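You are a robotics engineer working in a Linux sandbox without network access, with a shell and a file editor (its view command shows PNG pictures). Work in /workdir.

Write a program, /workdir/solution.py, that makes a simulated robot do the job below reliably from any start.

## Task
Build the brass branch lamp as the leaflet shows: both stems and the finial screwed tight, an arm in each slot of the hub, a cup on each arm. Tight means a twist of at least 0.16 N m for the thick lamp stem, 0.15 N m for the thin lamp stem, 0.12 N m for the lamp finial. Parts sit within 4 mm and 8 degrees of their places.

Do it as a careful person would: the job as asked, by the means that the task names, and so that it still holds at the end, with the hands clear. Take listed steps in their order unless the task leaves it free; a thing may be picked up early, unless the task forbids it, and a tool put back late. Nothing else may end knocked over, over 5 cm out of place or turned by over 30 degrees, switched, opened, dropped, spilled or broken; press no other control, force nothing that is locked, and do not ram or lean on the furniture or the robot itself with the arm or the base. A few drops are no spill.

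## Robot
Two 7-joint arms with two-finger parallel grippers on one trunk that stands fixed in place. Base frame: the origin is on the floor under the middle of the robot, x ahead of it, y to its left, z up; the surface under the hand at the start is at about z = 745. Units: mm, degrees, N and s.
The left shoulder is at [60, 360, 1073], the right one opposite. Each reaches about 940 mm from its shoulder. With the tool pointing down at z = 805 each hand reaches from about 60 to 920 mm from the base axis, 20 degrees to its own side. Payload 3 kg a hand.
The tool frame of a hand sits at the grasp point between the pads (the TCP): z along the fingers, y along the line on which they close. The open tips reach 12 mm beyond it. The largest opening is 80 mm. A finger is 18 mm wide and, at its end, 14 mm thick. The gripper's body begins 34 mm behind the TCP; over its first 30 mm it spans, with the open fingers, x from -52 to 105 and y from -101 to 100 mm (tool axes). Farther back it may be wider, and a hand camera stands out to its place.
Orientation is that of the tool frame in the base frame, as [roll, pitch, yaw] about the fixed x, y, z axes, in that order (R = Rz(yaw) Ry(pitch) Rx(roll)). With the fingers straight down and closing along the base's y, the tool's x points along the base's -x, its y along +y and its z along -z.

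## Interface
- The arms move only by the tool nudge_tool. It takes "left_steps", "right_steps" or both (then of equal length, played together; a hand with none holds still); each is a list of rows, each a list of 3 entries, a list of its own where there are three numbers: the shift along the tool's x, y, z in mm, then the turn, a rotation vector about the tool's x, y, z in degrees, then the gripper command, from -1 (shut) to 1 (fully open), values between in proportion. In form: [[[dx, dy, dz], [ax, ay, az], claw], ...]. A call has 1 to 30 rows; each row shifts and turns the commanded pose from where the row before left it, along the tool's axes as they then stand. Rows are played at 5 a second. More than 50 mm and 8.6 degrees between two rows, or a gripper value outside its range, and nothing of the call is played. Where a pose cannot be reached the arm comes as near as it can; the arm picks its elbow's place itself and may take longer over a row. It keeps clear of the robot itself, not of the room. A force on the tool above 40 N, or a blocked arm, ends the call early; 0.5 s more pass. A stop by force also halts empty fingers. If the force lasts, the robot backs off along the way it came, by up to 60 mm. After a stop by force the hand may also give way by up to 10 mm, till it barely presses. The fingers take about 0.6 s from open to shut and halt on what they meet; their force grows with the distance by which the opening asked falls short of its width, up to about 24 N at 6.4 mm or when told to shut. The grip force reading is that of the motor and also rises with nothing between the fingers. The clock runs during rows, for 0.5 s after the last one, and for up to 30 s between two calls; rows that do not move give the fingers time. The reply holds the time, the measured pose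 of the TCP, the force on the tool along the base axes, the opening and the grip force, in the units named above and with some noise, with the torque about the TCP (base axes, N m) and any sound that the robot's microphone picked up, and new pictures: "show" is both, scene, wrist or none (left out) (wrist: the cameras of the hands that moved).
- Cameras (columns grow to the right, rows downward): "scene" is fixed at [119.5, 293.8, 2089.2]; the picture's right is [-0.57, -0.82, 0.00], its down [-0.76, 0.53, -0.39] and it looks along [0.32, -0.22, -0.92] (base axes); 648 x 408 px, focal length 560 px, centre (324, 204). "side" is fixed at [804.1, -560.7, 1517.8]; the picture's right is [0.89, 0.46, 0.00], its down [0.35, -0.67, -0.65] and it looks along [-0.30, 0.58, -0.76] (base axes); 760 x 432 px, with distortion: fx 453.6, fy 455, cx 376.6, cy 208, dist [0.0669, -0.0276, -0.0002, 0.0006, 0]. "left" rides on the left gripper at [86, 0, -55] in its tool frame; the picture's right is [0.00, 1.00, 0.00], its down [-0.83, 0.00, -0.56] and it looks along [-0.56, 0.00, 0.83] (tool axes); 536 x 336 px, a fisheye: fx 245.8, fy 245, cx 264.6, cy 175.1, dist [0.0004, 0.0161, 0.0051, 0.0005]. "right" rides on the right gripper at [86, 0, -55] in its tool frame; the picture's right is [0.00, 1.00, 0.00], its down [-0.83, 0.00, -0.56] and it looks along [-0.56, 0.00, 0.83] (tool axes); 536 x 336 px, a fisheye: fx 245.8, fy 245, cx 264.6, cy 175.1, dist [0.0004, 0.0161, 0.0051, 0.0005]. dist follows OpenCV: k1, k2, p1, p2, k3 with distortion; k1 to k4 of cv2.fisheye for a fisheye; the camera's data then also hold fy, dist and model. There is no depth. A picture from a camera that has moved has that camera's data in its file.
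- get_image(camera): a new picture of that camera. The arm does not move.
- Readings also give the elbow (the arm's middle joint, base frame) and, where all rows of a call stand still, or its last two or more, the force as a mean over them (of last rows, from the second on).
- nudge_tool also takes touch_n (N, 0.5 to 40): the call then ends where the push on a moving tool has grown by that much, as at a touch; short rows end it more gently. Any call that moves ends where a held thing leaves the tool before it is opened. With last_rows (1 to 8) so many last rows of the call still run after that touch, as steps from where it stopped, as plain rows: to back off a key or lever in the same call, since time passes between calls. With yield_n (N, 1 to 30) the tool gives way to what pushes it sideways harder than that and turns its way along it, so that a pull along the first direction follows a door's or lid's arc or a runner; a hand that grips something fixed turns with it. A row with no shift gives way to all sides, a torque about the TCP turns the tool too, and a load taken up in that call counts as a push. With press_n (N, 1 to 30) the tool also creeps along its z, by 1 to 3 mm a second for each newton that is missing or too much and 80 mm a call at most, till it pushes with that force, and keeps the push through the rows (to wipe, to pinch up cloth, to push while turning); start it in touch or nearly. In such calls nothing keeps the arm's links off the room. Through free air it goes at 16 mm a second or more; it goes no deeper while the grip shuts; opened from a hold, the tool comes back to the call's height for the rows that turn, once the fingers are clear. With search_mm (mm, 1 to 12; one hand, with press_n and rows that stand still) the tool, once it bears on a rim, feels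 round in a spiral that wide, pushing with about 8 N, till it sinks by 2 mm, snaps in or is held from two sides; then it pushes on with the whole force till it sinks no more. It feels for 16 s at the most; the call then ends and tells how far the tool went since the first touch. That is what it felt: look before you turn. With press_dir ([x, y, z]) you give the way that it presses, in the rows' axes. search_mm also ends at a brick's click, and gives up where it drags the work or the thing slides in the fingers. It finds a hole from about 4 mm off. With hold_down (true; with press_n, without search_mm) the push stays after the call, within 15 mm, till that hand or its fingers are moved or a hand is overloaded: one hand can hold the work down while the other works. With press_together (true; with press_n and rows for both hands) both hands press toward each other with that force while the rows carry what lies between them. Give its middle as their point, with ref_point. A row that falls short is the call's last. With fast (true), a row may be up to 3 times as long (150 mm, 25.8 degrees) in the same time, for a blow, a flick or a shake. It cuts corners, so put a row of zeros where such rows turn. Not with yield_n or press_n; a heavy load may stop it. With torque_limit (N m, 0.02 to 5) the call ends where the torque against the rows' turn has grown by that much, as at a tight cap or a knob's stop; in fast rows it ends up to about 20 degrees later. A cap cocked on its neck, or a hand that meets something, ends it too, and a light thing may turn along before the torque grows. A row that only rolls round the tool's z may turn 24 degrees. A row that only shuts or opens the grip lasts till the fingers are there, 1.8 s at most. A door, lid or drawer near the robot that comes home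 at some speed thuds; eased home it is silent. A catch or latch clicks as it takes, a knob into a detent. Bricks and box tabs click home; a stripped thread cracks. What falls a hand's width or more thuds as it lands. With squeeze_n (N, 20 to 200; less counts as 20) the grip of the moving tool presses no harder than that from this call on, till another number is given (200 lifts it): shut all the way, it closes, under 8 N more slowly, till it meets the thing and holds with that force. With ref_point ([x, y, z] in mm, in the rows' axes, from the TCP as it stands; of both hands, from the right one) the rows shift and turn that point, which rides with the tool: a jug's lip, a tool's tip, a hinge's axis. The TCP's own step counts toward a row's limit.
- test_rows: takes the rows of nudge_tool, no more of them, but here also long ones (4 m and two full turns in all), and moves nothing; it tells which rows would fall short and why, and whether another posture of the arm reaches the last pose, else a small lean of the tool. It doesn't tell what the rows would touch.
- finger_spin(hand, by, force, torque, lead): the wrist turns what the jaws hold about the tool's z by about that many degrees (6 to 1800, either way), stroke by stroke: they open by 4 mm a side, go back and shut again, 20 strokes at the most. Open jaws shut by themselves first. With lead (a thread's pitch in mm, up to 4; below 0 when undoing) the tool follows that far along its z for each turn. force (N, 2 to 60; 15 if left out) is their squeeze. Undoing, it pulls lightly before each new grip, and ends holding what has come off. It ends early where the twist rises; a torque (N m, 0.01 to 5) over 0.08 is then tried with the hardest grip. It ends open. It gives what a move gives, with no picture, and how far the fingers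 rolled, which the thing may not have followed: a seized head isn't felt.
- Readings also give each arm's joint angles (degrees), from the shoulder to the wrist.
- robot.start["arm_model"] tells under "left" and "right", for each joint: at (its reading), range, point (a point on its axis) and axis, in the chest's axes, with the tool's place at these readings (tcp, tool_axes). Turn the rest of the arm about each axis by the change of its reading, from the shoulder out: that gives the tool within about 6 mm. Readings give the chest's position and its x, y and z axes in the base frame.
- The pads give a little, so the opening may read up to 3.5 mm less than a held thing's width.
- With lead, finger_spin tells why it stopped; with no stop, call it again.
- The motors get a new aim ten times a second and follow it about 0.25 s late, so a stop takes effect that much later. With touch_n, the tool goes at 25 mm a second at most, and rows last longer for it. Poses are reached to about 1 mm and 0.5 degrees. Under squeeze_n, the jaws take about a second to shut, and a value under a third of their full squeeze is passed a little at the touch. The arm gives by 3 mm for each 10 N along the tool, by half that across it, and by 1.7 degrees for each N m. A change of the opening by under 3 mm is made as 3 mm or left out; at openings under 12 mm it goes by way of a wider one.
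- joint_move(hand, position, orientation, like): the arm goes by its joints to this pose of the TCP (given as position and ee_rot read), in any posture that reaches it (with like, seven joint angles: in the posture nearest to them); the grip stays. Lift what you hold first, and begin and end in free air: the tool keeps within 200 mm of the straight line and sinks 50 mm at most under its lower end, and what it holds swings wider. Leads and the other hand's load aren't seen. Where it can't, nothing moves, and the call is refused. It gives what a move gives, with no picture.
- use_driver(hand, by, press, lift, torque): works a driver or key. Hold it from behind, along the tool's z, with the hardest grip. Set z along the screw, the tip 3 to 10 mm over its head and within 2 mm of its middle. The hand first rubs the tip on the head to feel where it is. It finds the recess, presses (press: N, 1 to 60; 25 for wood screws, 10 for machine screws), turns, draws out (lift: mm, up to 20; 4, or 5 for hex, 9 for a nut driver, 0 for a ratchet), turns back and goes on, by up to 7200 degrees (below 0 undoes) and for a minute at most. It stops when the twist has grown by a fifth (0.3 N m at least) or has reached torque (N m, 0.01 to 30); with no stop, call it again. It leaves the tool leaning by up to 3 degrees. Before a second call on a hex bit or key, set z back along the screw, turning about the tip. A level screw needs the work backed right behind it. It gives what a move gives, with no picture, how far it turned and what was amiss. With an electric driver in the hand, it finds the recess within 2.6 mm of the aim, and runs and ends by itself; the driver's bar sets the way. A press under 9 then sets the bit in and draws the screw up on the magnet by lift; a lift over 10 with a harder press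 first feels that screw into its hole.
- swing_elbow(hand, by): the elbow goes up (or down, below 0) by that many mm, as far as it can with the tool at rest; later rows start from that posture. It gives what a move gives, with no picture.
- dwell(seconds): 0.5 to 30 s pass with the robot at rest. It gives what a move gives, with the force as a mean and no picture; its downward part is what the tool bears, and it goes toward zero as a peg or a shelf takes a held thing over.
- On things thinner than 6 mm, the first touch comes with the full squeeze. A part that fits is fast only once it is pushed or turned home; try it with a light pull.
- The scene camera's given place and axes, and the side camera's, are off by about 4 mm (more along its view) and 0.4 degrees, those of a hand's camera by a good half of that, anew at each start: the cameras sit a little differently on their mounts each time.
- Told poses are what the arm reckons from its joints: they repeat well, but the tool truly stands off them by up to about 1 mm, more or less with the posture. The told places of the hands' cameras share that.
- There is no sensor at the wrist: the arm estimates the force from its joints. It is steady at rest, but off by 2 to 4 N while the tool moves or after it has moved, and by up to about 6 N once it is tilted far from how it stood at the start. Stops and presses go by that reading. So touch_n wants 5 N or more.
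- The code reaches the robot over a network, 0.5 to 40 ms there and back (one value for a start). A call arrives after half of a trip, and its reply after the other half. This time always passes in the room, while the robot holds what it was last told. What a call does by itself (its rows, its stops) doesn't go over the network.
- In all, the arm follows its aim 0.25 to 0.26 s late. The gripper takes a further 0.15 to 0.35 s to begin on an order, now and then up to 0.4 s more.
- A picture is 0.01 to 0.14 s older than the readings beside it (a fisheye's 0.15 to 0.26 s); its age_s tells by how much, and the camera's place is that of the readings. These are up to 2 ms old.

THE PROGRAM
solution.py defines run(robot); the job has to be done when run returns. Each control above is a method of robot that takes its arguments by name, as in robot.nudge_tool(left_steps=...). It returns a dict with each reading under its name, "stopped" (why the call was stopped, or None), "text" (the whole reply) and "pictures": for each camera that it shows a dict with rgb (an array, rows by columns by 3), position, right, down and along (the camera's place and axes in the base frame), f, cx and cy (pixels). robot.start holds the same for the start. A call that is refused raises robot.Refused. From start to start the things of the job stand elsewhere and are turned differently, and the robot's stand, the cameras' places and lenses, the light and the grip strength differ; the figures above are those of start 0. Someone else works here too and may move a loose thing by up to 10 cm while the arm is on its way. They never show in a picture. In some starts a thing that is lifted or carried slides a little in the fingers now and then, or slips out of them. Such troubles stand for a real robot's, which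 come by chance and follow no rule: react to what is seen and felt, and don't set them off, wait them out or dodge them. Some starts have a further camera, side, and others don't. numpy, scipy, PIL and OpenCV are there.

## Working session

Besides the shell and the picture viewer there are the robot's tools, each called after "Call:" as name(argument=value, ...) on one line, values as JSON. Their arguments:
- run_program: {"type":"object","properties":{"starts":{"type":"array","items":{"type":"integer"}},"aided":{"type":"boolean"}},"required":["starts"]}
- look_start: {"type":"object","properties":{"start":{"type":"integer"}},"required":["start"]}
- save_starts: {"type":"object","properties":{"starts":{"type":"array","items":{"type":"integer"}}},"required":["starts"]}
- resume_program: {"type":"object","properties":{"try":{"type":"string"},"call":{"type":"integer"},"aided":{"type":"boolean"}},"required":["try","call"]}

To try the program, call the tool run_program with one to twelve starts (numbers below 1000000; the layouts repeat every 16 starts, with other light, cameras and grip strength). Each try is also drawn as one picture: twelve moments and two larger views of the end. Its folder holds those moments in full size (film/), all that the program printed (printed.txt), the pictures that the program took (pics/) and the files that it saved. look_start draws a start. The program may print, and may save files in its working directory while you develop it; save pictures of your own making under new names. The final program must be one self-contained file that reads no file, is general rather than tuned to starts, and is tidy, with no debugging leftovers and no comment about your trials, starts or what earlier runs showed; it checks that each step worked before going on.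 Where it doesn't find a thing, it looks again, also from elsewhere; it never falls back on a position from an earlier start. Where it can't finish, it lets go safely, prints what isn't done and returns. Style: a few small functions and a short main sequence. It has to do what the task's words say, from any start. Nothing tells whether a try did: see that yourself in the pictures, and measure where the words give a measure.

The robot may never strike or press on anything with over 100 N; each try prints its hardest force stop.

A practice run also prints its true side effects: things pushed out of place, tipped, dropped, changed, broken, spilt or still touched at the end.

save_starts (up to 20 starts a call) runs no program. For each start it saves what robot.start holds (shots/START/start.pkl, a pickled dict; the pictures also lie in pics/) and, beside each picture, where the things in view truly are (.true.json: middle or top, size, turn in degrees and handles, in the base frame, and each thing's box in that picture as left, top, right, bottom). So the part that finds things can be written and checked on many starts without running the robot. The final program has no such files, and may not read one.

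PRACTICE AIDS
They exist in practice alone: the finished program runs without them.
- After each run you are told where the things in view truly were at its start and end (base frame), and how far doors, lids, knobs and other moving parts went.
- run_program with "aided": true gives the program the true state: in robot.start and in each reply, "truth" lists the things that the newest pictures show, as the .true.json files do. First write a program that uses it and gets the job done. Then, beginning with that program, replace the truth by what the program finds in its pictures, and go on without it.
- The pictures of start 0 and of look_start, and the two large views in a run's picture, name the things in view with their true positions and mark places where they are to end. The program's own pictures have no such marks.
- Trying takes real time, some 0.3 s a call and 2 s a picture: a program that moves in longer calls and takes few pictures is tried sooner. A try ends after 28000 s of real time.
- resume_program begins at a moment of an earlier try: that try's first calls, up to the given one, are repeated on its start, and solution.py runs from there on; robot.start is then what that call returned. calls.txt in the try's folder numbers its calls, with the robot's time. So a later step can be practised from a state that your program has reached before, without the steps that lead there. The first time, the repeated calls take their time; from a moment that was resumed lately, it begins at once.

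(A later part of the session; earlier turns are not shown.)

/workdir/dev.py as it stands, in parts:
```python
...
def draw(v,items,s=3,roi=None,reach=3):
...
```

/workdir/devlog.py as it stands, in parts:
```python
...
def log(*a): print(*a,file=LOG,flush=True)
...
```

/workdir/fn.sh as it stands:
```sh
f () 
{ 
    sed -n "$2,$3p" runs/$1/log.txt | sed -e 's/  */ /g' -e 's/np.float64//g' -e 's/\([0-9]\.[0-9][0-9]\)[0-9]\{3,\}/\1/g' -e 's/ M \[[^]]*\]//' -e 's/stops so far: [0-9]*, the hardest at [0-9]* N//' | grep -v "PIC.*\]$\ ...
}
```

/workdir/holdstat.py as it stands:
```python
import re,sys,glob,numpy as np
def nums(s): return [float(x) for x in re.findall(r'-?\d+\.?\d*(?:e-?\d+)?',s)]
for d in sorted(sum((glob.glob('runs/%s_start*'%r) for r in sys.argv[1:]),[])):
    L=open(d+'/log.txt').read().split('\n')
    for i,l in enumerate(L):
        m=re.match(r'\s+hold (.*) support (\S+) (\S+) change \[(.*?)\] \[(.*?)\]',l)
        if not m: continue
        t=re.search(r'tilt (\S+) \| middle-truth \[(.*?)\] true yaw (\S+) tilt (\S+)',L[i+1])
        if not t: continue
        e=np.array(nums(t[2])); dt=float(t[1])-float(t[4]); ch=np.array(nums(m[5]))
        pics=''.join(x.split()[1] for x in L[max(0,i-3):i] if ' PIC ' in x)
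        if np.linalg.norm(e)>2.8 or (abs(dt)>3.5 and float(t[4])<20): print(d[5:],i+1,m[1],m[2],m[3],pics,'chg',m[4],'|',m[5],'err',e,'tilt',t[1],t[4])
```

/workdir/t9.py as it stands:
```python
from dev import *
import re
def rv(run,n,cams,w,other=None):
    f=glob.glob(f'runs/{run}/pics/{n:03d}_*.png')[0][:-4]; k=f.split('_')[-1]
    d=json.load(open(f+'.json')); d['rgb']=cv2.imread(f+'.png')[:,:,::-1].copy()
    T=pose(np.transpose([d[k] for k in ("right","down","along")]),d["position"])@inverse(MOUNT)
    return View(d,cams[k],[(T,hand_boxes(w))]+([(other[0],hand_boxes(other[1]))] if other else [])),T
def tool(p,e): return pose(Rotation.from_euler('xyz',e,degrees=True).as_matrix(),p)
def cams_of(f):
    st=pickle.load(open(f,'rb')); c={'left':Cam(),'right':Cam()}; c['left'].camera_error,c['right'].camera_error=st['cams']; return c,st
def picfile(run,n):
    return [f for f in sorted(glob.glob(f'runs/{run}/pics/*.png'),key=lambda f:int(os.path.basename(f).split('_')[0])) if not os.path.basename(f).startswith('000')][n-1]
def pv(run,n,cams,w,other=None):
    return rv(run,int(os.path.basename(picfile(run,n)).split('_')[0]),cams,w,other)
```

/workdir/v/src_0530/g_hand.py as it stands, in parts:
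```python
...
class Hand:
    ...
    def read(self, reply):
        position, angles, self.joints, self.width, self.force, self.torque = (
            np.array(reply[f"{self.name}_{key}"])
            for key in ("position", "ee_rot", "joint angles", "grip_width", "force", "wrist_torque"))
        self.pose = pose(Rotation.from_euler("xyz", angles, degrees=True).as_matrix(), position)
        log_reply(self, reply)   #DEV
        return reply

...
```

```bash
cd /workdir; python3 holdstat.py 034 | sed 's/  */ /g'; for s in 44 45 46 47; do grep -n "TROUBLE\|UNEXPECTED\|TWIST\|REFUSED" runs/034_start$s/log.txt | tr '\n' ' '; echo; grep YAWS runs/034_start$s/log.txt | sed 's/.*YAWS//' | uniq | tr '\n' ' '; echo; grep -c "tip off" runs/034_start$s/log.txt; done
```

```text
034_start44 515 arm 0.80 87 l chg -1.8 0.6 1.6 | -0.4 0.6 1.6 err [-2.1 2.1 -0.3] tilt 1.3 0
034_start44 774 arm 0.78 123 lr chg 2.1 -0.4 -2.7 | 0.6 1.6 0.5 err [-2.9 1.4 0.7] tilt 1.6 0
034_start44 876 arm 0.74 123 rl chg -2. -0.4 2.5 | 0. -0.4 -0.5 err [-1.5 2.4 3.5] tilt 0.8 1
034_start45 403 finial 0.88 91 l chg 0.2 -0.1 4.1 | 0. -0.2 -0.1 err [-0.2 0.3 4.2] tilt 0.1 1
034_start45 681 arm 0.81 88 l chg -1.3 0.4 0.6 | 0. 0.1 0.7 err [-1.9 2.3 0.1] tilt 0.4 0
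034_start45 758 arm 0.64 82 rl chg -1.1 0.2 4.3 | 0.1 -1. 0.2 err [-2.5 3.4 3.1] tilt 1.2 0
034_start45 1094 arm 0.72 59 r chg -1.3 0.4 0.7 | -0.4 -0. 0.9 err [ 3.4 -1.8 -0.9] tilt 0.6 1
034_start45 1242 arm 0.80 82 l chg 0.6 -0.1 -1.8 | 0.2 1.9 0.1 err [-2.1 -2.6 -2.6] tilt 13.9 14
034_start45 1298 arm 0.71 58 l chg -0.3 -0.3 0.4 | -0.5 0.9 0.2 err [ 2.9 -0.5 -0. ] tilt 0.1 0
034_start45 1306 arm 0.70 59 r chg -0.1 -0.4 0.1 | -0.4 0.5 0.2 err [ 3. 0. -0.2] tilt 0.5 0
034_start46 133 thick stem 0.67 41 l chg -1.4 -0. 4. | 0.1 1.5 0. err [ 1.2 0. -3.2] tilt 1.6 0
034_start46 140 thick stem 0.67 41 l chg -1. -0. -0.6 | 0.9 0.2 0. err [ 2.6 -0.8 -3.9] tilt 0.9 2
034_start46 414 finial 0.89 93 l chg 0.2 -1. -0.7 | 0.1 0.7 0.3 err [ 2.3 0.4 -2.1] tilt 0.1 1
034_start46 541 arm 0.82 89 r chg -2.3 -0.5 0.5 | 0.3 -0.5 -0.6 err [-1.8 -2.8 -0.5] tilt 0.7 1
034_start46 585 arm 0.71 73 r chg 1.3 1.6 -1.9 | 15.7 1.6 1.9 err [ 0.7 -1.8 2.4] tilt 104.1 106
034_start46 1202 cup 0.68 46 lr chg 0.3 -0.3 0.3 | 0.4 1.3 0.1 err [-0.2 -0.4 -1. ] tilt 0.2 4
034_start47 351 dish 0.55 18 r chg -1. 0. -0.5 | -3.7 2.5 0.1 err [ 0.7 -1.2 1.1] tilt 4.6 1
034_start47 710 arm 0.93 225 l chg 0.3 -0.5 -1.3 | -6.7 -1. -0.2 err [-0.5 -0.3 3.8] tilt 90.3 89
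034_start47 996 cup 0.74 74 l chg 0.1 0.1 -0.6 | -3.7 1.3 -0.4 err [ 2. -0. -0.8] tilt 4.5 0
034_start47 1005 cup 0.79 77 l chg 0.2 -0.2 -1.4 | -3.6 2.5 -0.1 err [-0.5 -1.1 -1.6] tilt 0.1 5
034_start47 1244 cup 0.60 30 lr chg 0.4 0.5 -1.6 | 0.7 -4.3 -0.2 err [-0.1 0.7 1. ] tilt 6.4 2
149:  TWIST 0.37 291:  TWIST 0.13 442:  TWIST 0.18 625:TROUBLE the arm was not gripped 
 [-98.0, -98.0]  [-98.0, -98.0, -18.0]  [-98.0, -98.0, -18.0, 75.0]  [-98.0, -99.0, -18.0, 71.0, 61.0]  [-98.0, -98.0, -18.0, 71.0, 63.0] 
16
148:  TWIST 0.26 295:  TWIST 0.14 436:  TWIST 0.12 468:TROUBLE the arm has slipped out 1146:TROUBLE the arm does not go in 1678:TROUBLE the cup does not sit right 
 [-90.0, -92.0]  [-90.0, -92.0, -108.0]  [-91.0, -92.0, -108.0, -50.0]  [-91.0, -92.0, -108.0, -50.0, -129.0]  [-92.0, -108.0, -50.0, -129.0]  [-91.0, -92.0, -108.0, -50.0, -129.0]  [-91.0, -92.0, -108.0, -50.0, -127.0] 
18
152:  TWIST 0.18 296:  TWIST 0.13 447:  TWIST 0.13 
 [-90.0, -91.0]  [-90.0, -91.0, -90.0]  [-90.0, -91.0, -90.0, -64.0]  [-90.0, -91.0, -91.0, -67.0, -125.0]  [-90.0, -91.0, -90.0, -66.0, -124.0] 
15
158:  TWIST 0.49 303:  TWIST 0.14 449:  TWIST 0.13 
 [-95.0, 40.0]  [-95.0, 40.0, -90.0]  [-95.0, 39.0, -92.0, 120.0]  [-95.0, 39.0, -92.0, 118.0, 61.0] 
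15
```

```bash
cd /workdir; for s in 44 45 46 47; do echo == $s; grep -B4 "TWIST" runs/034_start$s/log.txt | tail -12 | sed -e 's/  */ /g' -e 's/q \[[^]]*\]//' -e 's/stops so far: [0-9]*, the hardest at [0-9]* N//' -e 's/the twist at the wrist rose to the torque asked for/ROSE/' | cut -c1-200; done; grep -n YAWS runs/034_start44/log.txt runs/034_start45/log.txt | cut -d: -f2- | cut -c1-100
```

```text
== 44
--
 #131 r t393.6 [590.3 128.7 936.7] [-179.7, 0.4, -80.7] F [-0.9 0.8 -0.9] M [0.03, 0.03, 0.04] w 34.0 0.0  ROSE fingers rolled: 366.0 | strokes: 5
 #132 r t394.7 [590.3 128.7 936.7] [-179.7, 0.4, -80.7] F [-0.9 0.9 -0.9] M [0.02, 0.02, 0.01] w 21.1 32.1  
 #133 r t397.0 [590.2 128.6 936.6] [-179.8, 0.4, -94.5] F [ 0.1 -0.5 -1.5] M [0.07, -0.01, 0.01] w 21.1 31.6  
 #134 r t398.1 [590.2 128.6 936.6] [-179.8, 0.4, -94.5] F [ 0. -0.4 -1.6] M [0.08, -0.02, -0.12] w 34.0 0.1  
 TWIST 0.13
--
 #202 r t660.6 [590.8 128.8 985.7] [179.6, 0.3, -46.4] F [ 0. 0.1 -0.7] M [0.11, 0.05, 0.06] w 38.0 0.0  ROSE fingers rolled: 220.0 | strokes: 4
 #203 r t661.7 [590.8 128.8 985.7] [179.6, 0.3, -46.4] F [ 0.1 0.2 -0.6] M [0.13, 0.02, 0.07] w 23.8 31.9  
 #204 r t664.4 [590.6 129.1 985.7] [179.5, 0.3, -59.8] F [-1. -0.5 0.4] M [0.06, 0.0, 0.09] w 23.8 31.5  
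 #205 r t665.5 [590.6 129.1 985.7] [179.5, 0.3, -60.3] F [-0.6 -0.4 0.4] M [0.07, 0.02, -0.09] w 38.0 0.1  
 TWIST 0.18
== 45
--
 #133 l t398.5 [640.6 129.7 931.9] [179.8, 0.9, 85.7] F [1.5 0.3 1.9] M [-0.06, 0.18, -0.1] w 34.3 0.0  ROSE fingers rolled: 584.0 | strokes: 6
 #134 l t399.6 [640.6 129.7 931.9] [179.8, 1.0, 85.7] F [1.6 0.2 1.9] M [-0.06, 0.18, -0.09] w 21.4 25.9  
 #135 l t402.4 [640.7 129.9 931.8] [179.5, 1.0, 72.1] F [0.9 1.2 1.6] M [-0.24, -0.01, 0.0] w 21.4 26.1  
 #136 l t403.5 [640.7 129.9 931.8] [179.5, 1.0, 71.6] F [0.6 1. 1.7] M [-0.22, 0.03, -0.14] w 34.3 0.1  
 TWIST 0.14
--
 #198 l t658.4 [640.6 129.7 990.5] [-179.9, 0.5, 89.9] F [2. 1.1 2.8] M [-0.11, 0.07, -0.08] w 37.4 0.1  ROSE fingers rolled: 204.0 | strokes: 5
 #199 l t659.5 [640.6 129.7 990.5] [-179.9, 0.5, 89.9] F [2. 1.2 2.8] M [-0.1, 0.06, -0.06] w 23.4 26.0  
 #200 l t661.9 [640.7 129.6 990.7] [-179.9, 0.6, 76.0] F [3. 2.3 3.2] M [-0.14, 0.13, -0.03] w 23.4 25.8  
 #201 l t663.0 [640.7 129.6 990.7] [-179.9, 0.6, 76.0] F [3.1 2.6 3.1] M [-0.14, 0.15, -0.15] w 37.4 0.1  
 TWIST 0.12
== 46
--
 #135 r t461.8 [590.6 78.5 935.5] [-179.1, -0.6, -82.2] F [-1.3 -0.1 -0.5] M [0.03, -0.14, -0.11] w 34.2 0.0  ROSE fingers rolled: 154.0 | strokes: 4
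 #136 r t462.9 [590.6 78.5 935.5] [-179.1, -0.6, -82.2] F [-1.4 -0.2 -0.4] M [0.03, -0.14, -0.11] w 21.2 20.5  
 #137 r t465.2 [590.4 78.2 935.5] [-178.9, -0.4, -96.1] F [-0.9 -1.9 -0.5] M [0.16, 0.07, -0.03] w 21.2 21.2  
 #138 r t466.4 [590.4 78.2 935.5] [-178.9, -0.4, -96.1] F [-0.3 -1.3 -0.6] M [0.16, 0.07, -0.16] w 34.2 0.1  
 TWIST 0.13
--
 #206 l t719.5 [590.2 78.3 985.2] [179.4, 0.4, 137.6] F [-0.5 -0.4 0. ] M [0.04, 0.02, 0.07] w 38.0 0.0  ROSE fingers rolled: 209.0 | strokes: 4
 #207 l t720.7 [590.2 78.3 985.2] [179.3, 0.4, 137.6] F [-0.4 -0.2 0. ] M [0.03, 0.02, 0.06] w 24.0 21.1  
 #208 l t723.4 [590.5 78. 985.3] [179.3, 0.3, 123.8] F [-0.3 1.7 -0.7] M [-0.17, -0.02, 0.11] w 24.0 20.8  
 #209 l t724.3 [590.5 77.9 985.3] [179.3, 0.3, 123.8] F [-0.5 1.5 -0.7] M [-0.16, -0.01, -0.02] w 38.0 0.0  
 TWIST 0.13
== 47
--
 #139 l t433.1 [641.8 29.5 932.6] [-179.8, -0.3, 75.3] F [ 1.6 -0.8 0.1] M [-0.04, 0.13, 0.0] w 34.4 0.1  ROSE fingers rolled: 575.0 | strokes: 6
 #140 l t434.2 [641.8 29.5 932.6] [-179.8, -0.3, 75.3] F [ 1.6 -0.9 0.1] M [-0.03, 0.11, 0.02] w 21.4 23.4  
 #141 l t436.9 [642. 29.6 932.6] [-179.8, -0.4, 61.5] F [ 0.6 -0.5 -0.3] M [0.03, -0.02, 0.04] w 21.4 23.0  
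 #142 l t438.1 [642. 29.6 932.6] [-179.8, -0.4, 61.0] F [ 0.7 -0.8 -1.1] M [0.08, -0.03, -0.1] w 34.4 0.0  
 TWIST 0.14
--
 #206 r t690.8 [641. 28.7 987.5] [-179.9, 0.2, -43.9] F [-0.9 1.3 2. ] M [-0.24, -0.2, 0.05] w 37.7 0.0  ROSE fingers rolled: 199.0 | strokes: 4
 #207 r t691.7 [641. 28.7 987.5] [-179.9, 0.2, -43.9] F [-0.8 1.1 2. ] M [-0.2, -0.2, 0.05] w 23.7 22.7  
 #208 r t694.4 [640.8 29. 987.5] [-179.9, 0.2, -57.5] F [-0.6 0. 2.3] M [-0.03, -0.06, 0.17] w 23.8 22.7  
 #209 r t695.5 [640.8 29. 987.6] [-179.9, 0.2, -57.7] F [-0.6 0.1 2. ] M [0.01, -0.09, 0.04] w 37.8 0.1  
 TWIST 0.13
152:CHECKPOINT call 68 lamp 2 YAWS [-98.0, -98.0]
211:CHECKPOINT call 93 lamp 3 YAWS [-98.0, -98.0, -18.0]
293:CHECKPOINT call 135 lamp 4 YAWS [-98.0, -98.0, -18.0, 75.0]
361:CHECKPOINT call 163 lamp 5 YAWS [-98.0, -98.0, -18.0, 75.0]
444:CHECKPOINT call 206 lamp 6 YAWS [-98.0, -99.0, -18.0, 71.0, 61.0]
542:CHECKPOINT call 252 lamp 7 YAWS [-98.0, -99.0, -18.0, 71.0, 61.0]
607:CHECKPOINT call 283 lamp 8 YAWS [-98.0, -98.0, -18.0, 71.0, 63.0]
827:CHECKPOINT call 386 lamp 9 YAWS [-98.0, -98.0, -18.0, 71.0, 63.0]
931:CHECKPOINT call 437 lamp 10 YAWS [-98.0, -98.0, -18.0, 71.0, 63.0]
1058:CHECKPOINT call 504 lamp 11 YAWS [-98.0, -98.0, -18.0, 71.0, 63.0]
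1120:CHECKPOINT call 530 lamp 12 YAWS [-98.0, -98.0, -18.0, 71.0, 63.0]
1187:CHECKPOINT call 558 lamp 13 YAWS [-98.0, -98.0, -18.0, 71.0, 63.0]
1254:CHECKPOINT call 586 lamp 14 YAWS [-98.0, -98.0, -18.0, 71.0, 63.0]
1315:CHECKPOINT call 611 lamp 15 YAWS [-98.0, -98.0, -18.0, 71.0, 63.0]
1385:CHECKPOINT call 639 lamp 16 YAWS [-98.0, -98.0, -18.0, 71.0, 63.0]
151:CHECKPOINT call 67 lamp 2 YAWS [-90.0, -92.0]
212:CHECKPOINT call 93 lamp 3 YAWS [-90.0, -92.0, -108.0]
297:CHECKPOINT call 137 lamp 4 YAWS [-91.0, -92.0, -108.0, -50.0]
357:CHECKPOINT call 161 lamp 5 YAWS [-91.0, -92.0, -108.0, -50.0]
438:CHECKPOINT call 202 lamp 6 YAWS [-91.0, -92.0, -108.0, -50.0, -129.0]
623:CHECKPOINT call 284 lamp 7 YAWS [-91.0, -92.0, -108.0, -50.0, -129.0]
706:CHECKPOINT call 324 lamp 8 YAWS [-92.0, -108.0, -50.0, -129.0]
815:CHECKPOINT call 380 lamp 9 YAWS [-91.0, -92.0, -108.0, -50.0, -129.0]
897:CHECKPOINT call 419 lamp 10 YAWS [-91.0, -92.0, -108.0, -50.0, -129.0]
1336:CHECKPOINT call 652 lamp 11 YAWS [-91.0, -92.0, -108.0, -50.0, -127.0]
1403:CHECKPOINT call 680 lamp 12 YAWS [-91.0, -92.0, -108.0, -50.0, -127.0]
1465:CHECKPOINT call 706 lamp 13 YAWS [-91.0, -92.0, -108.0, -50.0, -127.0]
1527:CHECKPOINT call 732 lamp 14 YAWS [-91.0, -92.0, -108.0, -50.0, -127.0]
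1589:CHECKPOINT call 758 lamp 15 YAWS [-91.0, -92.0, -108.0, -50.0, -127.0]
```

```bash
cd /workdir && . ./fn.sh; f 034_start45 1075 1147 170
```

```text
 hold arm support 0.73 115 change [-0.5 -0.5 -0.3] [ 0.3 -0.3 -0.1]
 arm [ 510.6 70.8 1079.2] yaw -0.2 tilt 0.8 | middle-truth [-1. -0.2 0.1] true yaw 0.0 tilt 0
seat arm left [584.8 147.8 870.2] yaw 161.3 tilt 0.0
 #527 r t1169.2 [ 414.4 -60.2 1120.8] [1.6, -79.5, 178.3] F [-0.6 0.3 -2.2] w 17.9 0.1 q [ 59 -18 2 159 -119 80 -34] 
 #528 r t1172.7 [ 487.6 -420.7 1070.7] [-179.9, 0.1, -154.9] F [-0.7 1.2 -0.2] w 17.9 0.1 q [ -7 -20 -1 140 0 60 -33] 
 #529 l t1177.6 [538.7 100.2 987.1] [179.7, 19.7, 161.4] F [ 2.1 -0.3 2.4] w 3.9 25.6 q [ 24 0 4 140 -10 22 18] 
 #530 l t1178.5 [538.6 99.7 937.3] [179.7, 19.8, 161.3] F [2.5 0.7 4.1] w 3.9 26.8 q [ 24 6 4 141 -15 14 23] 
 lamp left support 0.72 123 moved [ 0.3 0.3 -0. ] to [640. 129.5]
 hold arm support 0.74 70 change [-0.6 0.4 0.1] [-0.4 -0.2 0.9]
 arm [551.4 94.9 936.4] yaw 161.4 tilt 0.1 | middle-truth [ 1.9 -0.6 -0.7] true yaw 161.0 tilt 1
 #532 r t1181.2 [ 487.6 -420.5 1070.6] [-179.9, 0.1, -155.3] F [-0.8 -0.9 -0.1] w 80.0 0.0 q [ -7 -20 -1 140 0 60 -32] 
 peek right rating 0.4 cost 11.6 eye [ 687. -111.7 917.1] tilt 22
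 #533 r t1185.5 [661.1 -14.9 897.8] [-179.8, 22.1, -74.9] F [-0.7 -0.2 -0.6] w 80.0 0.1 q [ 25 35 1 96 28 48 -98] 
 lamp right support 0.84 162 moved [ 0.7 0.2 -0.1] to [640.7 129.8]
 hold arm support 0.72 59 change [-1.3 0.4 0.7] [-0.4 -0. 0.9]
 arm [552.8 94.7 936.2] yaw 160.7 tilt 0.6 | middle-truth [ 3.4 -1.8 -0.9] true yaw 161.0 tilt 1
 #535 l t1188.0 [568.6 154.3 897.3] [-179.7, 17.6, 162.1] F [2.2 0.1 3. ] w 3.9 26.4 q [ 20 12 1 139 -5 11 8] 
 lamp right support 0.88 180 moved [ 0. 0.1 -0.4] to [640.1 129.6]
 hold arm support 0.78 50 change [ 1.9 -0.1 -2.4] [0.7 0.6 0.4]
 arm [580.3 150. 897.2] yaw 160.6 tilt 2.7 | middle-truth [ 0.9 -0.6 1.1] true yaw 162.0 tilt 1
 #537 l t1189.4 [574. 152.6 893. ] [179.8, 18.3, 162.6] F [ 1. -1.3 2.2] w 3.9 25.9 q [ 22 13 0 139 -8 10 11] 
 #538 l t1190.8 [574.2 152.6 889.9] [179.9, 18.6, 162.6] F [ 1.6 -1.3 1.4] w 3.9 26.3 q [ 22 14 0 139 -8 9 11] stopped in row 4 (left hand): the force on the tool changed
 #539 l t1192.2 [574.1 151.9 889. ] [179.6, 18.0, 162.5] F [ 2.2 -0.3 1.5] w 3.9 26.0 q [ 22 14 -1 138 -8 10 12] stopped in row 3 (left hand): the force on the tool chang
 #540 l t1194.7 [574. 151.6 887.2] [-179.8, 18.1, 162.4] F [ 0.5 -3. 2. ] w 3.9 25.9 q [ 21 14 1 138 -6 10 10] 
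 #541 l t1195.7 [573.9 151.7 886.8] [-179.8, 18.4, 162.4] F [-1.8 -2.2 4.5] w 3.9 26.2 q [ 21 14 0 139 -7 9 10] 
 short 4.3, then at 15.5
 lamp right support 0.83 158 moved [ 0.3 -0.2 -0.2] to [640.3 129.4]
 hold arm support 0.75 38 change [ 0.2 -0. -0.4] [ 0.1 -1.9 0.1]
 arm [585.3 147.5 887.6] yaw 160.8 tilt 0.4 | middle-truth [-0.1 -0. 0.6] true yaw 162.0 tilt 2
 tip off [-0.4 1. 17.5] entry 19.3
 #543 l t1197.1 [571.7 153.4 895.7] [179.9, 16.0, 162.9] F [0.9 0.1 0.7] w 3.9 26.5 q [ 21 12 0 138 -6 14 10] 
 lamp right support 0.84 163 moved [ 0.3 -0. -0.4] to [640.3 129.5]
 hold arm support 0.77 44 change [ 0.6 -0. 0.4] [ 0.3 -1.2 0.3]
 arm [582.6 149.4 895.7] yaw 161.0 tilt 1.1 | middle-truth [ 0.2 -0.2 0.6] true yaw 163.0 tilt 1
 #545 l t1198.5 [574.4 151.6 893.6] [179.7, 15.2, 163.2] F [0.4 1.2 1. ] w 3.9 25.9 q [ 21 13 0 137 -6 15 11] 
 #546 l t1200.0 [574.5 151.7 890.3] [179.8, 15.4, 163.2] F [0.8 0.4 1.6] w 3.9 25.7 q [ 21 14 0 137 -6 14 11] stopped in row 4 (left hand): the force on the tool changed 
 #547 l t1201.3 [574.9 151.4 889.3] [179.3, 15.5, 163.1] F [ 0.4 -0.4 2.3] w 3.9 25.7 q [ 22 14 0 137 -8 14 12] stopped in row 3 (left hand): the force on the tool change
 #548 l t1203.8 [573.7 151.1 886.9] [179.5, 14.7, 162.7] F [-1.4 -1.8 2.9] w 3.9 26.2 q [ 21 14 0 136 -7 15 11] 
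 #549 l t1204.8 [573.5 150.9 886.6] [179.5, 15.1, 162.8] F [-3.5 -0.6 6.2] w 3.9 25.6 q [ 21 14 0 137 -7 14 11] 
 short 4.3, then at 14.9
 lamp right support 0.83 157 moved [ 0.4 0.2 -0.3] to [640.5 129.7]
 hold arm support 0.76 38 change [ 0.2 -0. -0.2] [ 0.3 -2.3 0. ]
 arm [584.2 146.9 887. ] yaw 160.9 tilt 0.4 | middle-truth [-1.2 -0.7 1. ] true yaw 163.0 tilt 1
 tip off [ 0.3 1.9 17. ] entry 19.3
 #551 l t1206.2 [571.6 153.7 895.1] [179.1, 12.5, 163.2] F [1.5 1.2 1.1] w 3.9 26.3 q [ 21 13 1 136 -6 19 11] 
 lamp right support 0.85 164 moved [ 0.3 0. -0.2] to [640.3 129.5]
 hold arm support 0.76 42 change [-0.8 0. -0.3] [-0. 0.4 -0.1]
 arm [583.1 149.6 895.3] yaw 161.5 tilt 2.7 | middle-truth [-0.4 0.1 1.2] true yaw 163.0 tilt 2
 #553 l t1207.6 [574.3 151.6 893.1] [179.1, 13.0, 163.1] F [1.8 0.9 2.4] w 3.9 26.2 q [ 21 13 0 135 -7 18 11] 
 #554 l t1209.1 [574.3 151.8 889.4] [179.2, 13.0, 163.2] F [1.5 1.5 0.9] w 3.9 26.1 q [ 21 14 0 135 -7 18 11] stopped in row 4 (left hand): the force on the tool changed 
 #555 l t1210.2 [574.3 152.3 887.6] [179.1, 13.8, 162.8] F [0.7 2.2 4.7] w 3.9 25.9 q [ 21 14 0 136 -7 16 11] 
 #556 l t1212.7 [574.3 151.8 887.7] [179.2, 13.5, 162.4] F [ 0.5 -2. 3.3] w 3.9 26.1 q [ 21 14 1 136 -7 17 10] 
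 #557 l t1213.4 [574.5 151.6 887.7] [179.2, 13.6, 162.4] F [-0.1 -2. 5. ] w 3.9 26.1 q [ 21 14 1 136 -7 17 10] 
 short 3.2, then at 16.9
 lamp right support 0.82 150 moved [ 0.3 0.1 -0.3] to [640.4 129.7]
 hold arm support 0.77 40 change [-0.2 0. -0.3] [-0.1 -2.5 -0. ]
 arm [586. 147.3 889. ] yaw 160.7 tilt 0.8 | middle-truth [-0.4 -0.2 1. ] true yaw 162.0 tilt 3
 tip off [-1.4 0.9 19.4] entry 19.3
 #559 l t1215.0 [573.8 152.5 892.5] [179.1, 13.2, 162.7] F [2.1 0. 0.2] w 3.9 25.6 q [ 21 13 1 136 -6 18 10] 
 #560 l t1218.7 [538.2 100.6 938. ] [179.6, 19.4, 161.3] F [0.9 1.9 3.2] w 3.9 25.9 q [ 27 6 1 141 -13 15 21] 
TROUBLE the arm does not go in
 #561 l t1219.6 [537.9 100.3 938.2] [179.6, 19.4, 161.3] F [0.7 1.7 3.1] w 3.9 26.0 q [ 27 6 1 141 -13 15 21] 
```

```bash
cd /workdir && . ./fn.sh; f 034_start45 1630 1680 170; echo; grep -n -A12 "find_strays\|seated?" runs/034_start45/log.txt | sed -n '/^17[0-9][0-9]/p' | grep "seated\|cup" | sed 's/  */ /g' | cut -c1-150 | head -8; sed -n 1098,1116p runs/034_start45/log.txt | grep PIC; sed -n 1640,1678p runs/034_start45/log.txt | grep PIC
```

```text
 hold cup support 0.73 61 change [-1.1 -0.2 1.5] [ 1.1 -0.9 -0.1]
 cup [692.1 58.7 891. ] yaw 163.1 tilt 0.4 | middle-truth [-1. 0.7 0.3] true yaw 38.0 tilt 2
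 #776 r t1544.5 [693.3 58.9 913.7] [178.7, -2.1, -17.9] F [ 0.7 -1.4 -0.4] w 42.5 26.4 q [ 34 48 0 69 -3 63 -127] 
 #777 r t1545.8 [693.8 58.3 906.4] [178.7, -2.1, -17.9] F [-0.1 -0.5 2.6] w 42.5 26.0 q [ 34 49 0 69 -3 62 -127] 
 short 0.3, then at 4.7
 lamp left support 0.72 121 moved [ 0.6 -0.6 0.5] to [640.9 129.1]
 hold cup support 0.72 52 change [0.6 0.6 0. ] [ 0.6 1.6 -0.7]
 cup [694.5 57.4 881.4] yaw 163.4 tilt 2.6 | middle-truth [-1. 0.7 -0.3] true yaw 37.0 tilt 3
 tip off [-1.5 0.4 4.6] entry 10.5
 #780 r t1548.6 [694.2 57.7 904.9] [178.9, -2.2, -18.0] F [ 0.2 -0.9 8.5] w 42.5 25.5 q [ 34 49 0 69 -3 61 -127] 
 #781 r t1549.3 [694.5 57.5 905.6] [179.0, 0.5, -18.0] F [-2.8 -0.9 4.1] w 42.5 26.6 q [ 33 50 1 66 -1 64 -128] 
 pressed to 3.8
 #782 r t1550.5 [694.5 57.6 904.4] [179.0, 0.5, -18.0] F [-1.5 0.1 1.5] w 56.6 0.0 q [ 33 50 1 66 -1 64 -128] 
 lamp left support 0.71 113 moved [ 0.5 -0.6 0.5] to [640.8 129.1]
 lamp right support 0.84 100 moved [-0.3 0.1 0.1] to [640.1 129.8]
 seated? cup support 0.75 53 [-0.4 0.4 5.1] [-1.4 -1.5 5.4]
 cup [693.6 57.8 881.8] yaw 168.1 tilt 0.6 | middle-truth [-1.3 1.7 0.1] true yaw 37.0 tilt 1
 #785 r t1554.6 [694.5 57.5 904.4] [179.0, 0.5, -18.0] F [-1.5 -0.3 1.4] w 42.5 26.0 q [ 33 50 1 66 -1 64 -128] 
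 width 42.5 nominal 42
 #786 r t1555.3 [694.7 57.5 904.1] [179.0, 0.5, -18.0] F [-1.3 -0.3 2.4] w 42.5 25.9 q [ 33 50 1 66 -1 64 -128] 
 #787 r t1556.5 [694.9 56.7 902.9] [179.2, 0.4, -18.0] F [ 0.8 -1.4 7.6] w 42.5 25.7 q [ 32 50 1 67 -1 64 -128] 
 #788 r t1557.2 [695.3 56.1 903.4] [178.8, 2.9, -18.0] F [-1.4 -0.2 3.6] w 42.5 25.8 q [ 32 52 2 64 0 67 -129] 
 pressed to 4.2
 #789 r t1558.1 [695. 55.6 902.2] [178.8, 2.9, -18.1] F [-0.1 0.7 1.4] w 56.6 0.1 q [ 32 52 2 64 0 67 -129] 
 lamp left support 0.71 112 moved [ 0.6 -0.7 0.4] to [640.9 129. ]
 lamp right support 0.82 102 moved [-0. -0.1 0.1] to [640.3 129.6]
 seated? cup support 0.75 65 [ 0.1 -0.1 5.7] [-1. 0.3 4.2]
 cup [693.1 58.4 882.4] yaw 166.9 tilt 1.4 | middle-truth [-2.1 2.5 0.7] true yaw 37.0 tilt 2
 #792 r t1562.2 [695.1 55.7 902.5] [178.8, 2.9, -18.1] F [-0.1 0.8 1.6] w 43.3 25.8 q [ 32 52 2 64 0 67 -129] 
 width 43.3 nominal 42
 #793 r t1563.0 [694.2 55.5 902.7] [178.9, 2.9, -18.0] F [-0.5 0. 1.9] w 43.3 26.0 q [ 32 51 2 64 0 67 -129] 
 #794 r t1564.3 [695.7 55.2 900.5] [179.1, 2.7, -18.0] F [-0.5 -1.1 8.3] w 43.3 26.4 q [ 32 52 2 64 0 67 -129] 
 #795 r t1565.0 [696. 55.3 901.5] [179.3, 5.3, -18.0] F [-1. -1.5 3.1] w 43.3 26.3 q [ 30 53 3 61 1 70 -130] 
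 pressed to 4.9
 #796 r t1566.2 [695.9 54.3 900.5] [178.8, 5.2, -18.1] F [ 0. -0.2 1.6] w 56.9 0.1 q [ 31 53 3 61 1 70 -130] 
 lamp left support 0.70 108 moved [ 0.5 -0.5 0.6] to [640.9 129.2]
 lamp right support 0.77 89 moved [ 0. -0.2 0.1] to [640.4 129.6]
 seated? cup support 0.74 68 [-0. 0.1 5.5] [-1. -1.3 -1.4]
 cup [693.2 58.3 882.2] yaw 161.3 tilt 0.2 | middle-truth [-0.7 2.2 0.5] true yaw 36.0 tilt 2
 #799 r t1569.7 [702. 54. 959.4] [178.7, 5.2, -18.1] F [-0.4 -0.7 -0.6] w 56.9 0.0 q [ 30 52 3 54 0 78 -130] 
TROUBLE the cup does not sit right
 #800 l t1570.7 [651.4 209.5 975.4] [179.8, 50.9, 104.6] F [-0.6 0.5 3. ] w 79.6 0.0 q [ 5 14 0 121 71 50 -122] 
 #801 r t1571.6 [701.8 54.3 959.7] [178.8, 5.2, -18.1] F [-0.9 -1.1 0.2] w 56.9 0.1 q [ 30 52 3 54 0 78 -130] 

1749: seated? cup support 0.76 66 [-0.2 0.2 0.1] [ 0. -0.4 1.1]
1750- cup [692. 55.4 882.3] yaw 162.4 tilt 0.4 | middle-truth [-1.9 -0.6 0.6] true yaw 36.0 tilt 2
1779: seated? arm support 0.79 93 [ 0. 0.1 -0.1] [0.6 1. 0.9]
1781: seated? arm support 0.82 73 [0.2 0.2 0.2] [-0. 0.7 0. ]
1783: seated? arm support 0.74 53 [0.5 0.2 0.2] [0.2 1.2 0.7]
1785: seated? arm support 0.76 60 [0.1 1.2 0.6] [-0.3 0.8 1.1]
1787: seated? arm support 0.91 141 [0.6 0.6 0.2] [0. 1.1 1.2]
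1789: seated? cup support 0.84 106 [-0.4 0.1 -0.2] [-0.7 -2.4 -1.2]
    #542 r PIC 161 [ 1.3 -0.2  1. ] [-2. -1.  1.]
    #544 r PIC 162 [ 1.2 -0.3  1. ] [-2. -1.  1.]
    #783 l PIC 242 [-1.   0.4  0.1] [-2. -0.  0.]
    #784 r PIC 243 [ 1.2 -0.1  0.9] [-3.  0.  0.]
    #790 l PIC 244 [-1.   0.4  0.1] [-2. -0.  0.]
    #791 r PIC 245 [ 0.6 -0.2  0.7] [-2. -0. -0.]
    #797 l PIC 246 [-1.   0.4  0.1] [-2. -0.  0.]
    #798 r PIC 247 [ 1.1 -0.1  0.9] [-2.  1.  1.]
```

```bash
cd /workdir && . ./fn.sh; f 034_start45 1606 1629 170; echo; python3 - <<'E'
import re,glob,numpy as np
def nums(s): return [float(x) for x in re.findall(r'-?\d+\.?\d*(?:e-?\d+)?',s)]
rows={'goal':[],'settle':[]}
for d in sorted(glob.glob('runs/029_*')+glob.glob('runs/033_*')+glob.glob('runs/034_*')):
    L=open(d+'/log.txt').read().split('\n'); cur=None
    for i,l in enumerate(L):
        if l.startswith('seat '): cur=l.split()[1]
        if l.startswith(('CHECK','TROUBLE')): cur=None
        if 'seated? arm' in l and cur: rows['goal' if cur=='cup' else 'settle'].append(nums(l))
for k,r in rows.items():
    r=np.array(r); print(k,len(r)); print(np.percentile(r,[0,5,25,50,75,95,100],axis=0).round(2))
E
```

```text
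 hold cup support 0.85 108 change [-0.3 -0.1 0.5] [-1. -1. -0.]
 cup [702.2 -95.3 788.4] yaw -5.9 tilt 0.3 | middle-truth [-0.8 -0.3 -0.3] true yaw -131.0 tilt 0
seat cup right [691.9 55.9 882.2] yaw 161.3 tilt 0.0
 #768 r t1528.4 [702.6 -96. 862.7] [-179.7, 0.1, 174.1] F [ 0.2 -0.3 -0.6] w 42.5 25.8 q [23 40 0 92 0 48 28] 
 #769 r t1532.9 [672.7 -0.8 967.3] [-179.9, -0.2, -18.9] F [-0.1 -1.5 -1.1] w 42.5 26.1 q [ 31 34 0 85 0 61 -131] 
 lamp right support 0.88 150 moved [0.5 0.4 0. ] to [640.4 129.7]
 hold cup support 0.83 97 change [ 0.6 0.1 -1.2] [-0.6 0.1 -0.5]
 cup [672.8 -0.8 942.8] yaw 161.1 tilt 0.1 | middle-truth [-0.2 0.2 0.1] true yaw 36.0 tilt 0
 peek left rating 3.4 cost 7.8 eye [625.6 303.3 942.9] tilt 51
 #771 l t1538.1 [651.6 209.3 975.4] [179.9, 51.0, 104.7] F [-0.6 -0.6 2.7] w 79.6 0.0 q [ 5 15 0 121 71 50 -122] 
 lamp left support 0.68 100 moved [ 0.8 -0.8 0.5] to [641.2 128.9]
 hold cup support 0.79 93 change [ 0.3 0. -0.9] [-0.8 -0.2 -0.5]
 cup [672.9 -1.2 943.8] yaw 161.6 tilt 0.7 | middle-truth [-0. -0.1 1.1] true yaw 36.0 tilt 0
 seated? arm support 0.43 5 [-0.7 1.1 -6.3] [-0.2 -1.5 1.4]
 arm [674.4 83.6 863.9] yaw -53.3 tilt 1.5 | middle-truth [-0.6 1.9 -6.2] true yaw -54.0 tilt 1
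 #773 r t1541.6 [692.6 58.4 916. ] [179.6, -1.5, -17.5] F [-1.8 0.2 0.3] w 42.5 25.7 q [ 34 48 0 70 -2 62 -128] 
 lamp left support 0.70 111 moved [ 0.4 -0.7 0.7] to [640.8 129. ]

goal 60
[[ 0.43  5.   -0.7  -1.1  -6.3  -0.7  -1.5  -1.3 ]
 [ 0.6  28.95 -0.3  -0.7  -1.1  -0.3  -0.2  -0.9 ]
 [ 0.66 43.75  0.1  -0.3  -0.6  -0.2   0.4  -0.3 ]
 [ 0.7  53.    0.25  0.1  -0.2   0.    0.7   0.1 ]
 [ 0.74 60.    0.4   0.43  0.    0.2   1.1   0.5 ]
 [ 0.81 75.05  0.81  0.91  0.2   0.4   1.9   1.4 ]
 [ 0.85 91.    1.1   1.9   0.6   0.5   2.3   2.4 ]]
settle 61
[[ 0.53 16.   -0.4  -1.3  -2.7  -0.7  -0.9  -2.3 ]
 [ 0.55 21.   -0.1  -1.   -0.8  -0.3  -0.4  -1.  ]
 [ 0.63 37.    0.2  -0.3  -0.1  -0.1   0.   -0.2 ]
 [ 0.68 46.    0.4   0.1   0.1   0.1   0.5   0.3 ]
 [ 0.72 54.    0.5   0.5   0.3   0.3   0.9   0.7 ]
 [ 0.75 69.    1.    1.1   0.6   0.6   2.    1.7 ]
 [ 0.79 73.    2.4   2.    6.2   1.    5.4   2.5 ]]
```

```bash
cd /workdir && cat > t17.py <<'E'
from t9 import *
run='034_start45'
cams,st=cams_of(sorted(glob.glob(f'runs/{run}/state*.pkl'))[0])
ims=[]
for n in (160,161,163):
    v,T=pv(run,n,cams,80)
    ims.append(draw(v,[],9,([620,136,872],320))[::-1,::-1])
cv2.imwrite('/tmp/a.png',np.hstack(ims))
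E
python3 t17.py; . ./fn.sh; f 034_start45 1290 1336 170
```

```text
 #630 r t1331.4 [ 414.1 -59.4 1120.9] [0.8, -78.8, 179.5] F [ 0.3 -2.1 -0.4] w 17.9 0.0 q [ 59 -18 2 159 -120 81 -34] 
 #631 r t1334.9 [ 487. -420.3 1070.5] [-179.9, -0.1, -155.3] F [-0.3 0.1 0.8] w 17.9 0.1 q [ -8 -20 0 140 0 60 -32] 
 #632 l t1339.8 [539.3 100.1 987.2] [179.8, 19.1, 161.2] F [2.4 1.3 1.9] w 3.9 26.1 q [ 25 0 3 139 -9 23 17] 
 #633 l t1340.7 [538.7 100.5 937.5] [179.8, 19.2, 161.2] F [1.8 0.5 3.6] w 3.9 26.6 q [ 25 6 3 140 -13 15 21] 
 lamp left support 0.67 102 moved [-0.2 -0. -0. ] to [640.1 129.5]
 hold arm support 0.71 58 change [-0.3 -0.3 0.4] [-0.5 0.9 0.2]
 arm [552.4 96. 937. ] yaw 161.1 tilt 0.1 | middle-truth [ 2.9 -0.5 -0. ] true yaw 161.0 tilt 0
 #635 r t1343.8 [ 487. -420.2 1070.4] [-179.9, -0.1, -155.2] F [-1.5 -0.5 0.6] w 79.6 0.0 q [ -8 -20 0 140 0 60 -32] 
 peek right rating 0.4 cost 11.6 eye [ 687.6 -111.4 917.1] tilt 22
 #636 r t1348.2 [662. -14.3 898.1] [179.8, 22.0, -74.8] F [-0.9 -1.8 1. ] w 79.6 0.0 q [ 25 35 1 95 28 49 -98] 
 lamp right support 0.87 182 moved [ 0.6 0.3 -0.3] to [640.7 129.7]
 hold arm support 0.70 59 change [-0.1 -0.4 0.1] [-0.4 0.5 0.2]
 arm [552.4 95.6 936.8] yaw 161.0 tilt 0.5 | middle-truth [ 3. 0. -0.2] true yaw 161.0 tilt 0
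 #638 l t1350.5 [569.1 152.9 897.3] [-179.8, 17.4, 161.9] F [1.7 0.1 1.8] w 3.9 26.2 q [ 18 12 3 139 -7 12 10] 
 lamp right support 0.83 162 moved [ 0.3 0.1 -0.3] to [640.4 129.6]
 hold arm support 0.78 49 change [ 1.6 -0.1 -2.2] [0.1 0.5 0.5]
 arm [580.6 148.6 897.7] yaw 161.0 tilt 2.6 | middle-truth [0.2 0. 1.6] true yaw 162.0 tilt 2
 #640 l t1351.9 [574.1 151.9 892.1] [-179.9, 17.9, 162.5] F [1.9 1.3 1.8] w 3.9 26.1 q [ 19 13 2 138 -8 11 11] 
 #641 l t1353.3 [574. 151.5 883.9] [-179.9, 17.9, 162.4] F [2.7 1.7 3. ] w 3.9 25.9 q [ 20 14 2 138 -8 10 12] 
 short 0.8, then at 12.9
 lamp right support 0.84 160 moved [ 0.2 0.3 -0.2] to [640.3 129.7]
 hold arm support 0.70 29 change [ 1.1 -0.1 -0. ] [0.2 0.1 0.5]
 arm [584.5 147.4 884.1] yaw 161.1 tilt 2.2 | middle-truth [-0.9 -0.1 1. ] true yaw 162.0 tilt 1
 tip off [ 1.3 0.9 12.5] entry 19.3
 #643 l t1355.5 [574.1 151.5 883.2] [-179.9, 18.3, 162.3] F [1.7 1.8 3.2] w 3.9 26.1 q [ 20 15 2 138 -9 9 12] stopped in row 4 (left hand): the force on the tool changed 
 #644 l t1356.2 [574.9 151.4 885.8] [-179.9, 15.6, 162.2] F [-2.3 3. 5.5] w 3.9 26.1 q [ 18 14 3 137 -7 13 10] 
 #645 l t1357.5 [574.8 151.3 885.8] [-179.8, 15.6, 162.3] F [1. 2.6 4. ] w 3.9 25.5 q [ 18 14 3 137 -7 13 10] stopped in row 4 (left hand): the force on the tool changed 
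 #646 l t1358.3 [575.9 151.5 887.7] [-179.7, 14.0, 162.1] F [-0.9 1.1 2.1] w 3.9 26.2 q [ 17 14 4 136 -6 16 8] 
 #647 l t1359.6 [575.9 151.5 887.7] [-179.6, 13.9, 162.1] F [-0.2 1.3 2.2] w 3.9 25.5 q [ 17 14 4 136 -6 16 8] stopped in row 4 (left hand): the force on the tool changed
 #648 l t1360.3 [576.4 150.9 889.2] [-179.7, 12.6, 162.2] F [-1. 1.8 2.3] w 3.9 25.8 q [ 17 14 4 135 -5 18 8] 
 pressed to 13.4
 #649 l t1361.3 [577.6 150.3 890.2] [-179.8, 10.8, 162.2] F [0.1 1.2 3.7] w 17.9 0.0 q [ 17 15 5 133 -5 22 8] 
 lamp left support 0.73 85 moved [ 0.8 -0. -0.3] to [640.9 129.5]
 lamp right support 0.85 168 moved [ 0.5 -0.2 -0.2] to [640.6 129.3]
 seated? arm support 0.74 46 [0.5 0.5 0.3] [-0.2 1. 0.5]
 arm [584.6 147.7 870.5] yaw 161.9 tilt 1.0 | middle-truth [-0.9 0.2 0.5] true yaw 162.0 tilt 1
 #652 l t1363.9 [567.3 154.1 947.8] [-179.8, 10.4, 162.2] F [ 2.4 -1. -0.6] w 17.9 0.1 q [ 16 6 6 134 -2 29 6] 
CHECKPOINT call 652 lamp 11 YAWS [-91.0, -92.0, -108.0, -50.0, -127.0]
```

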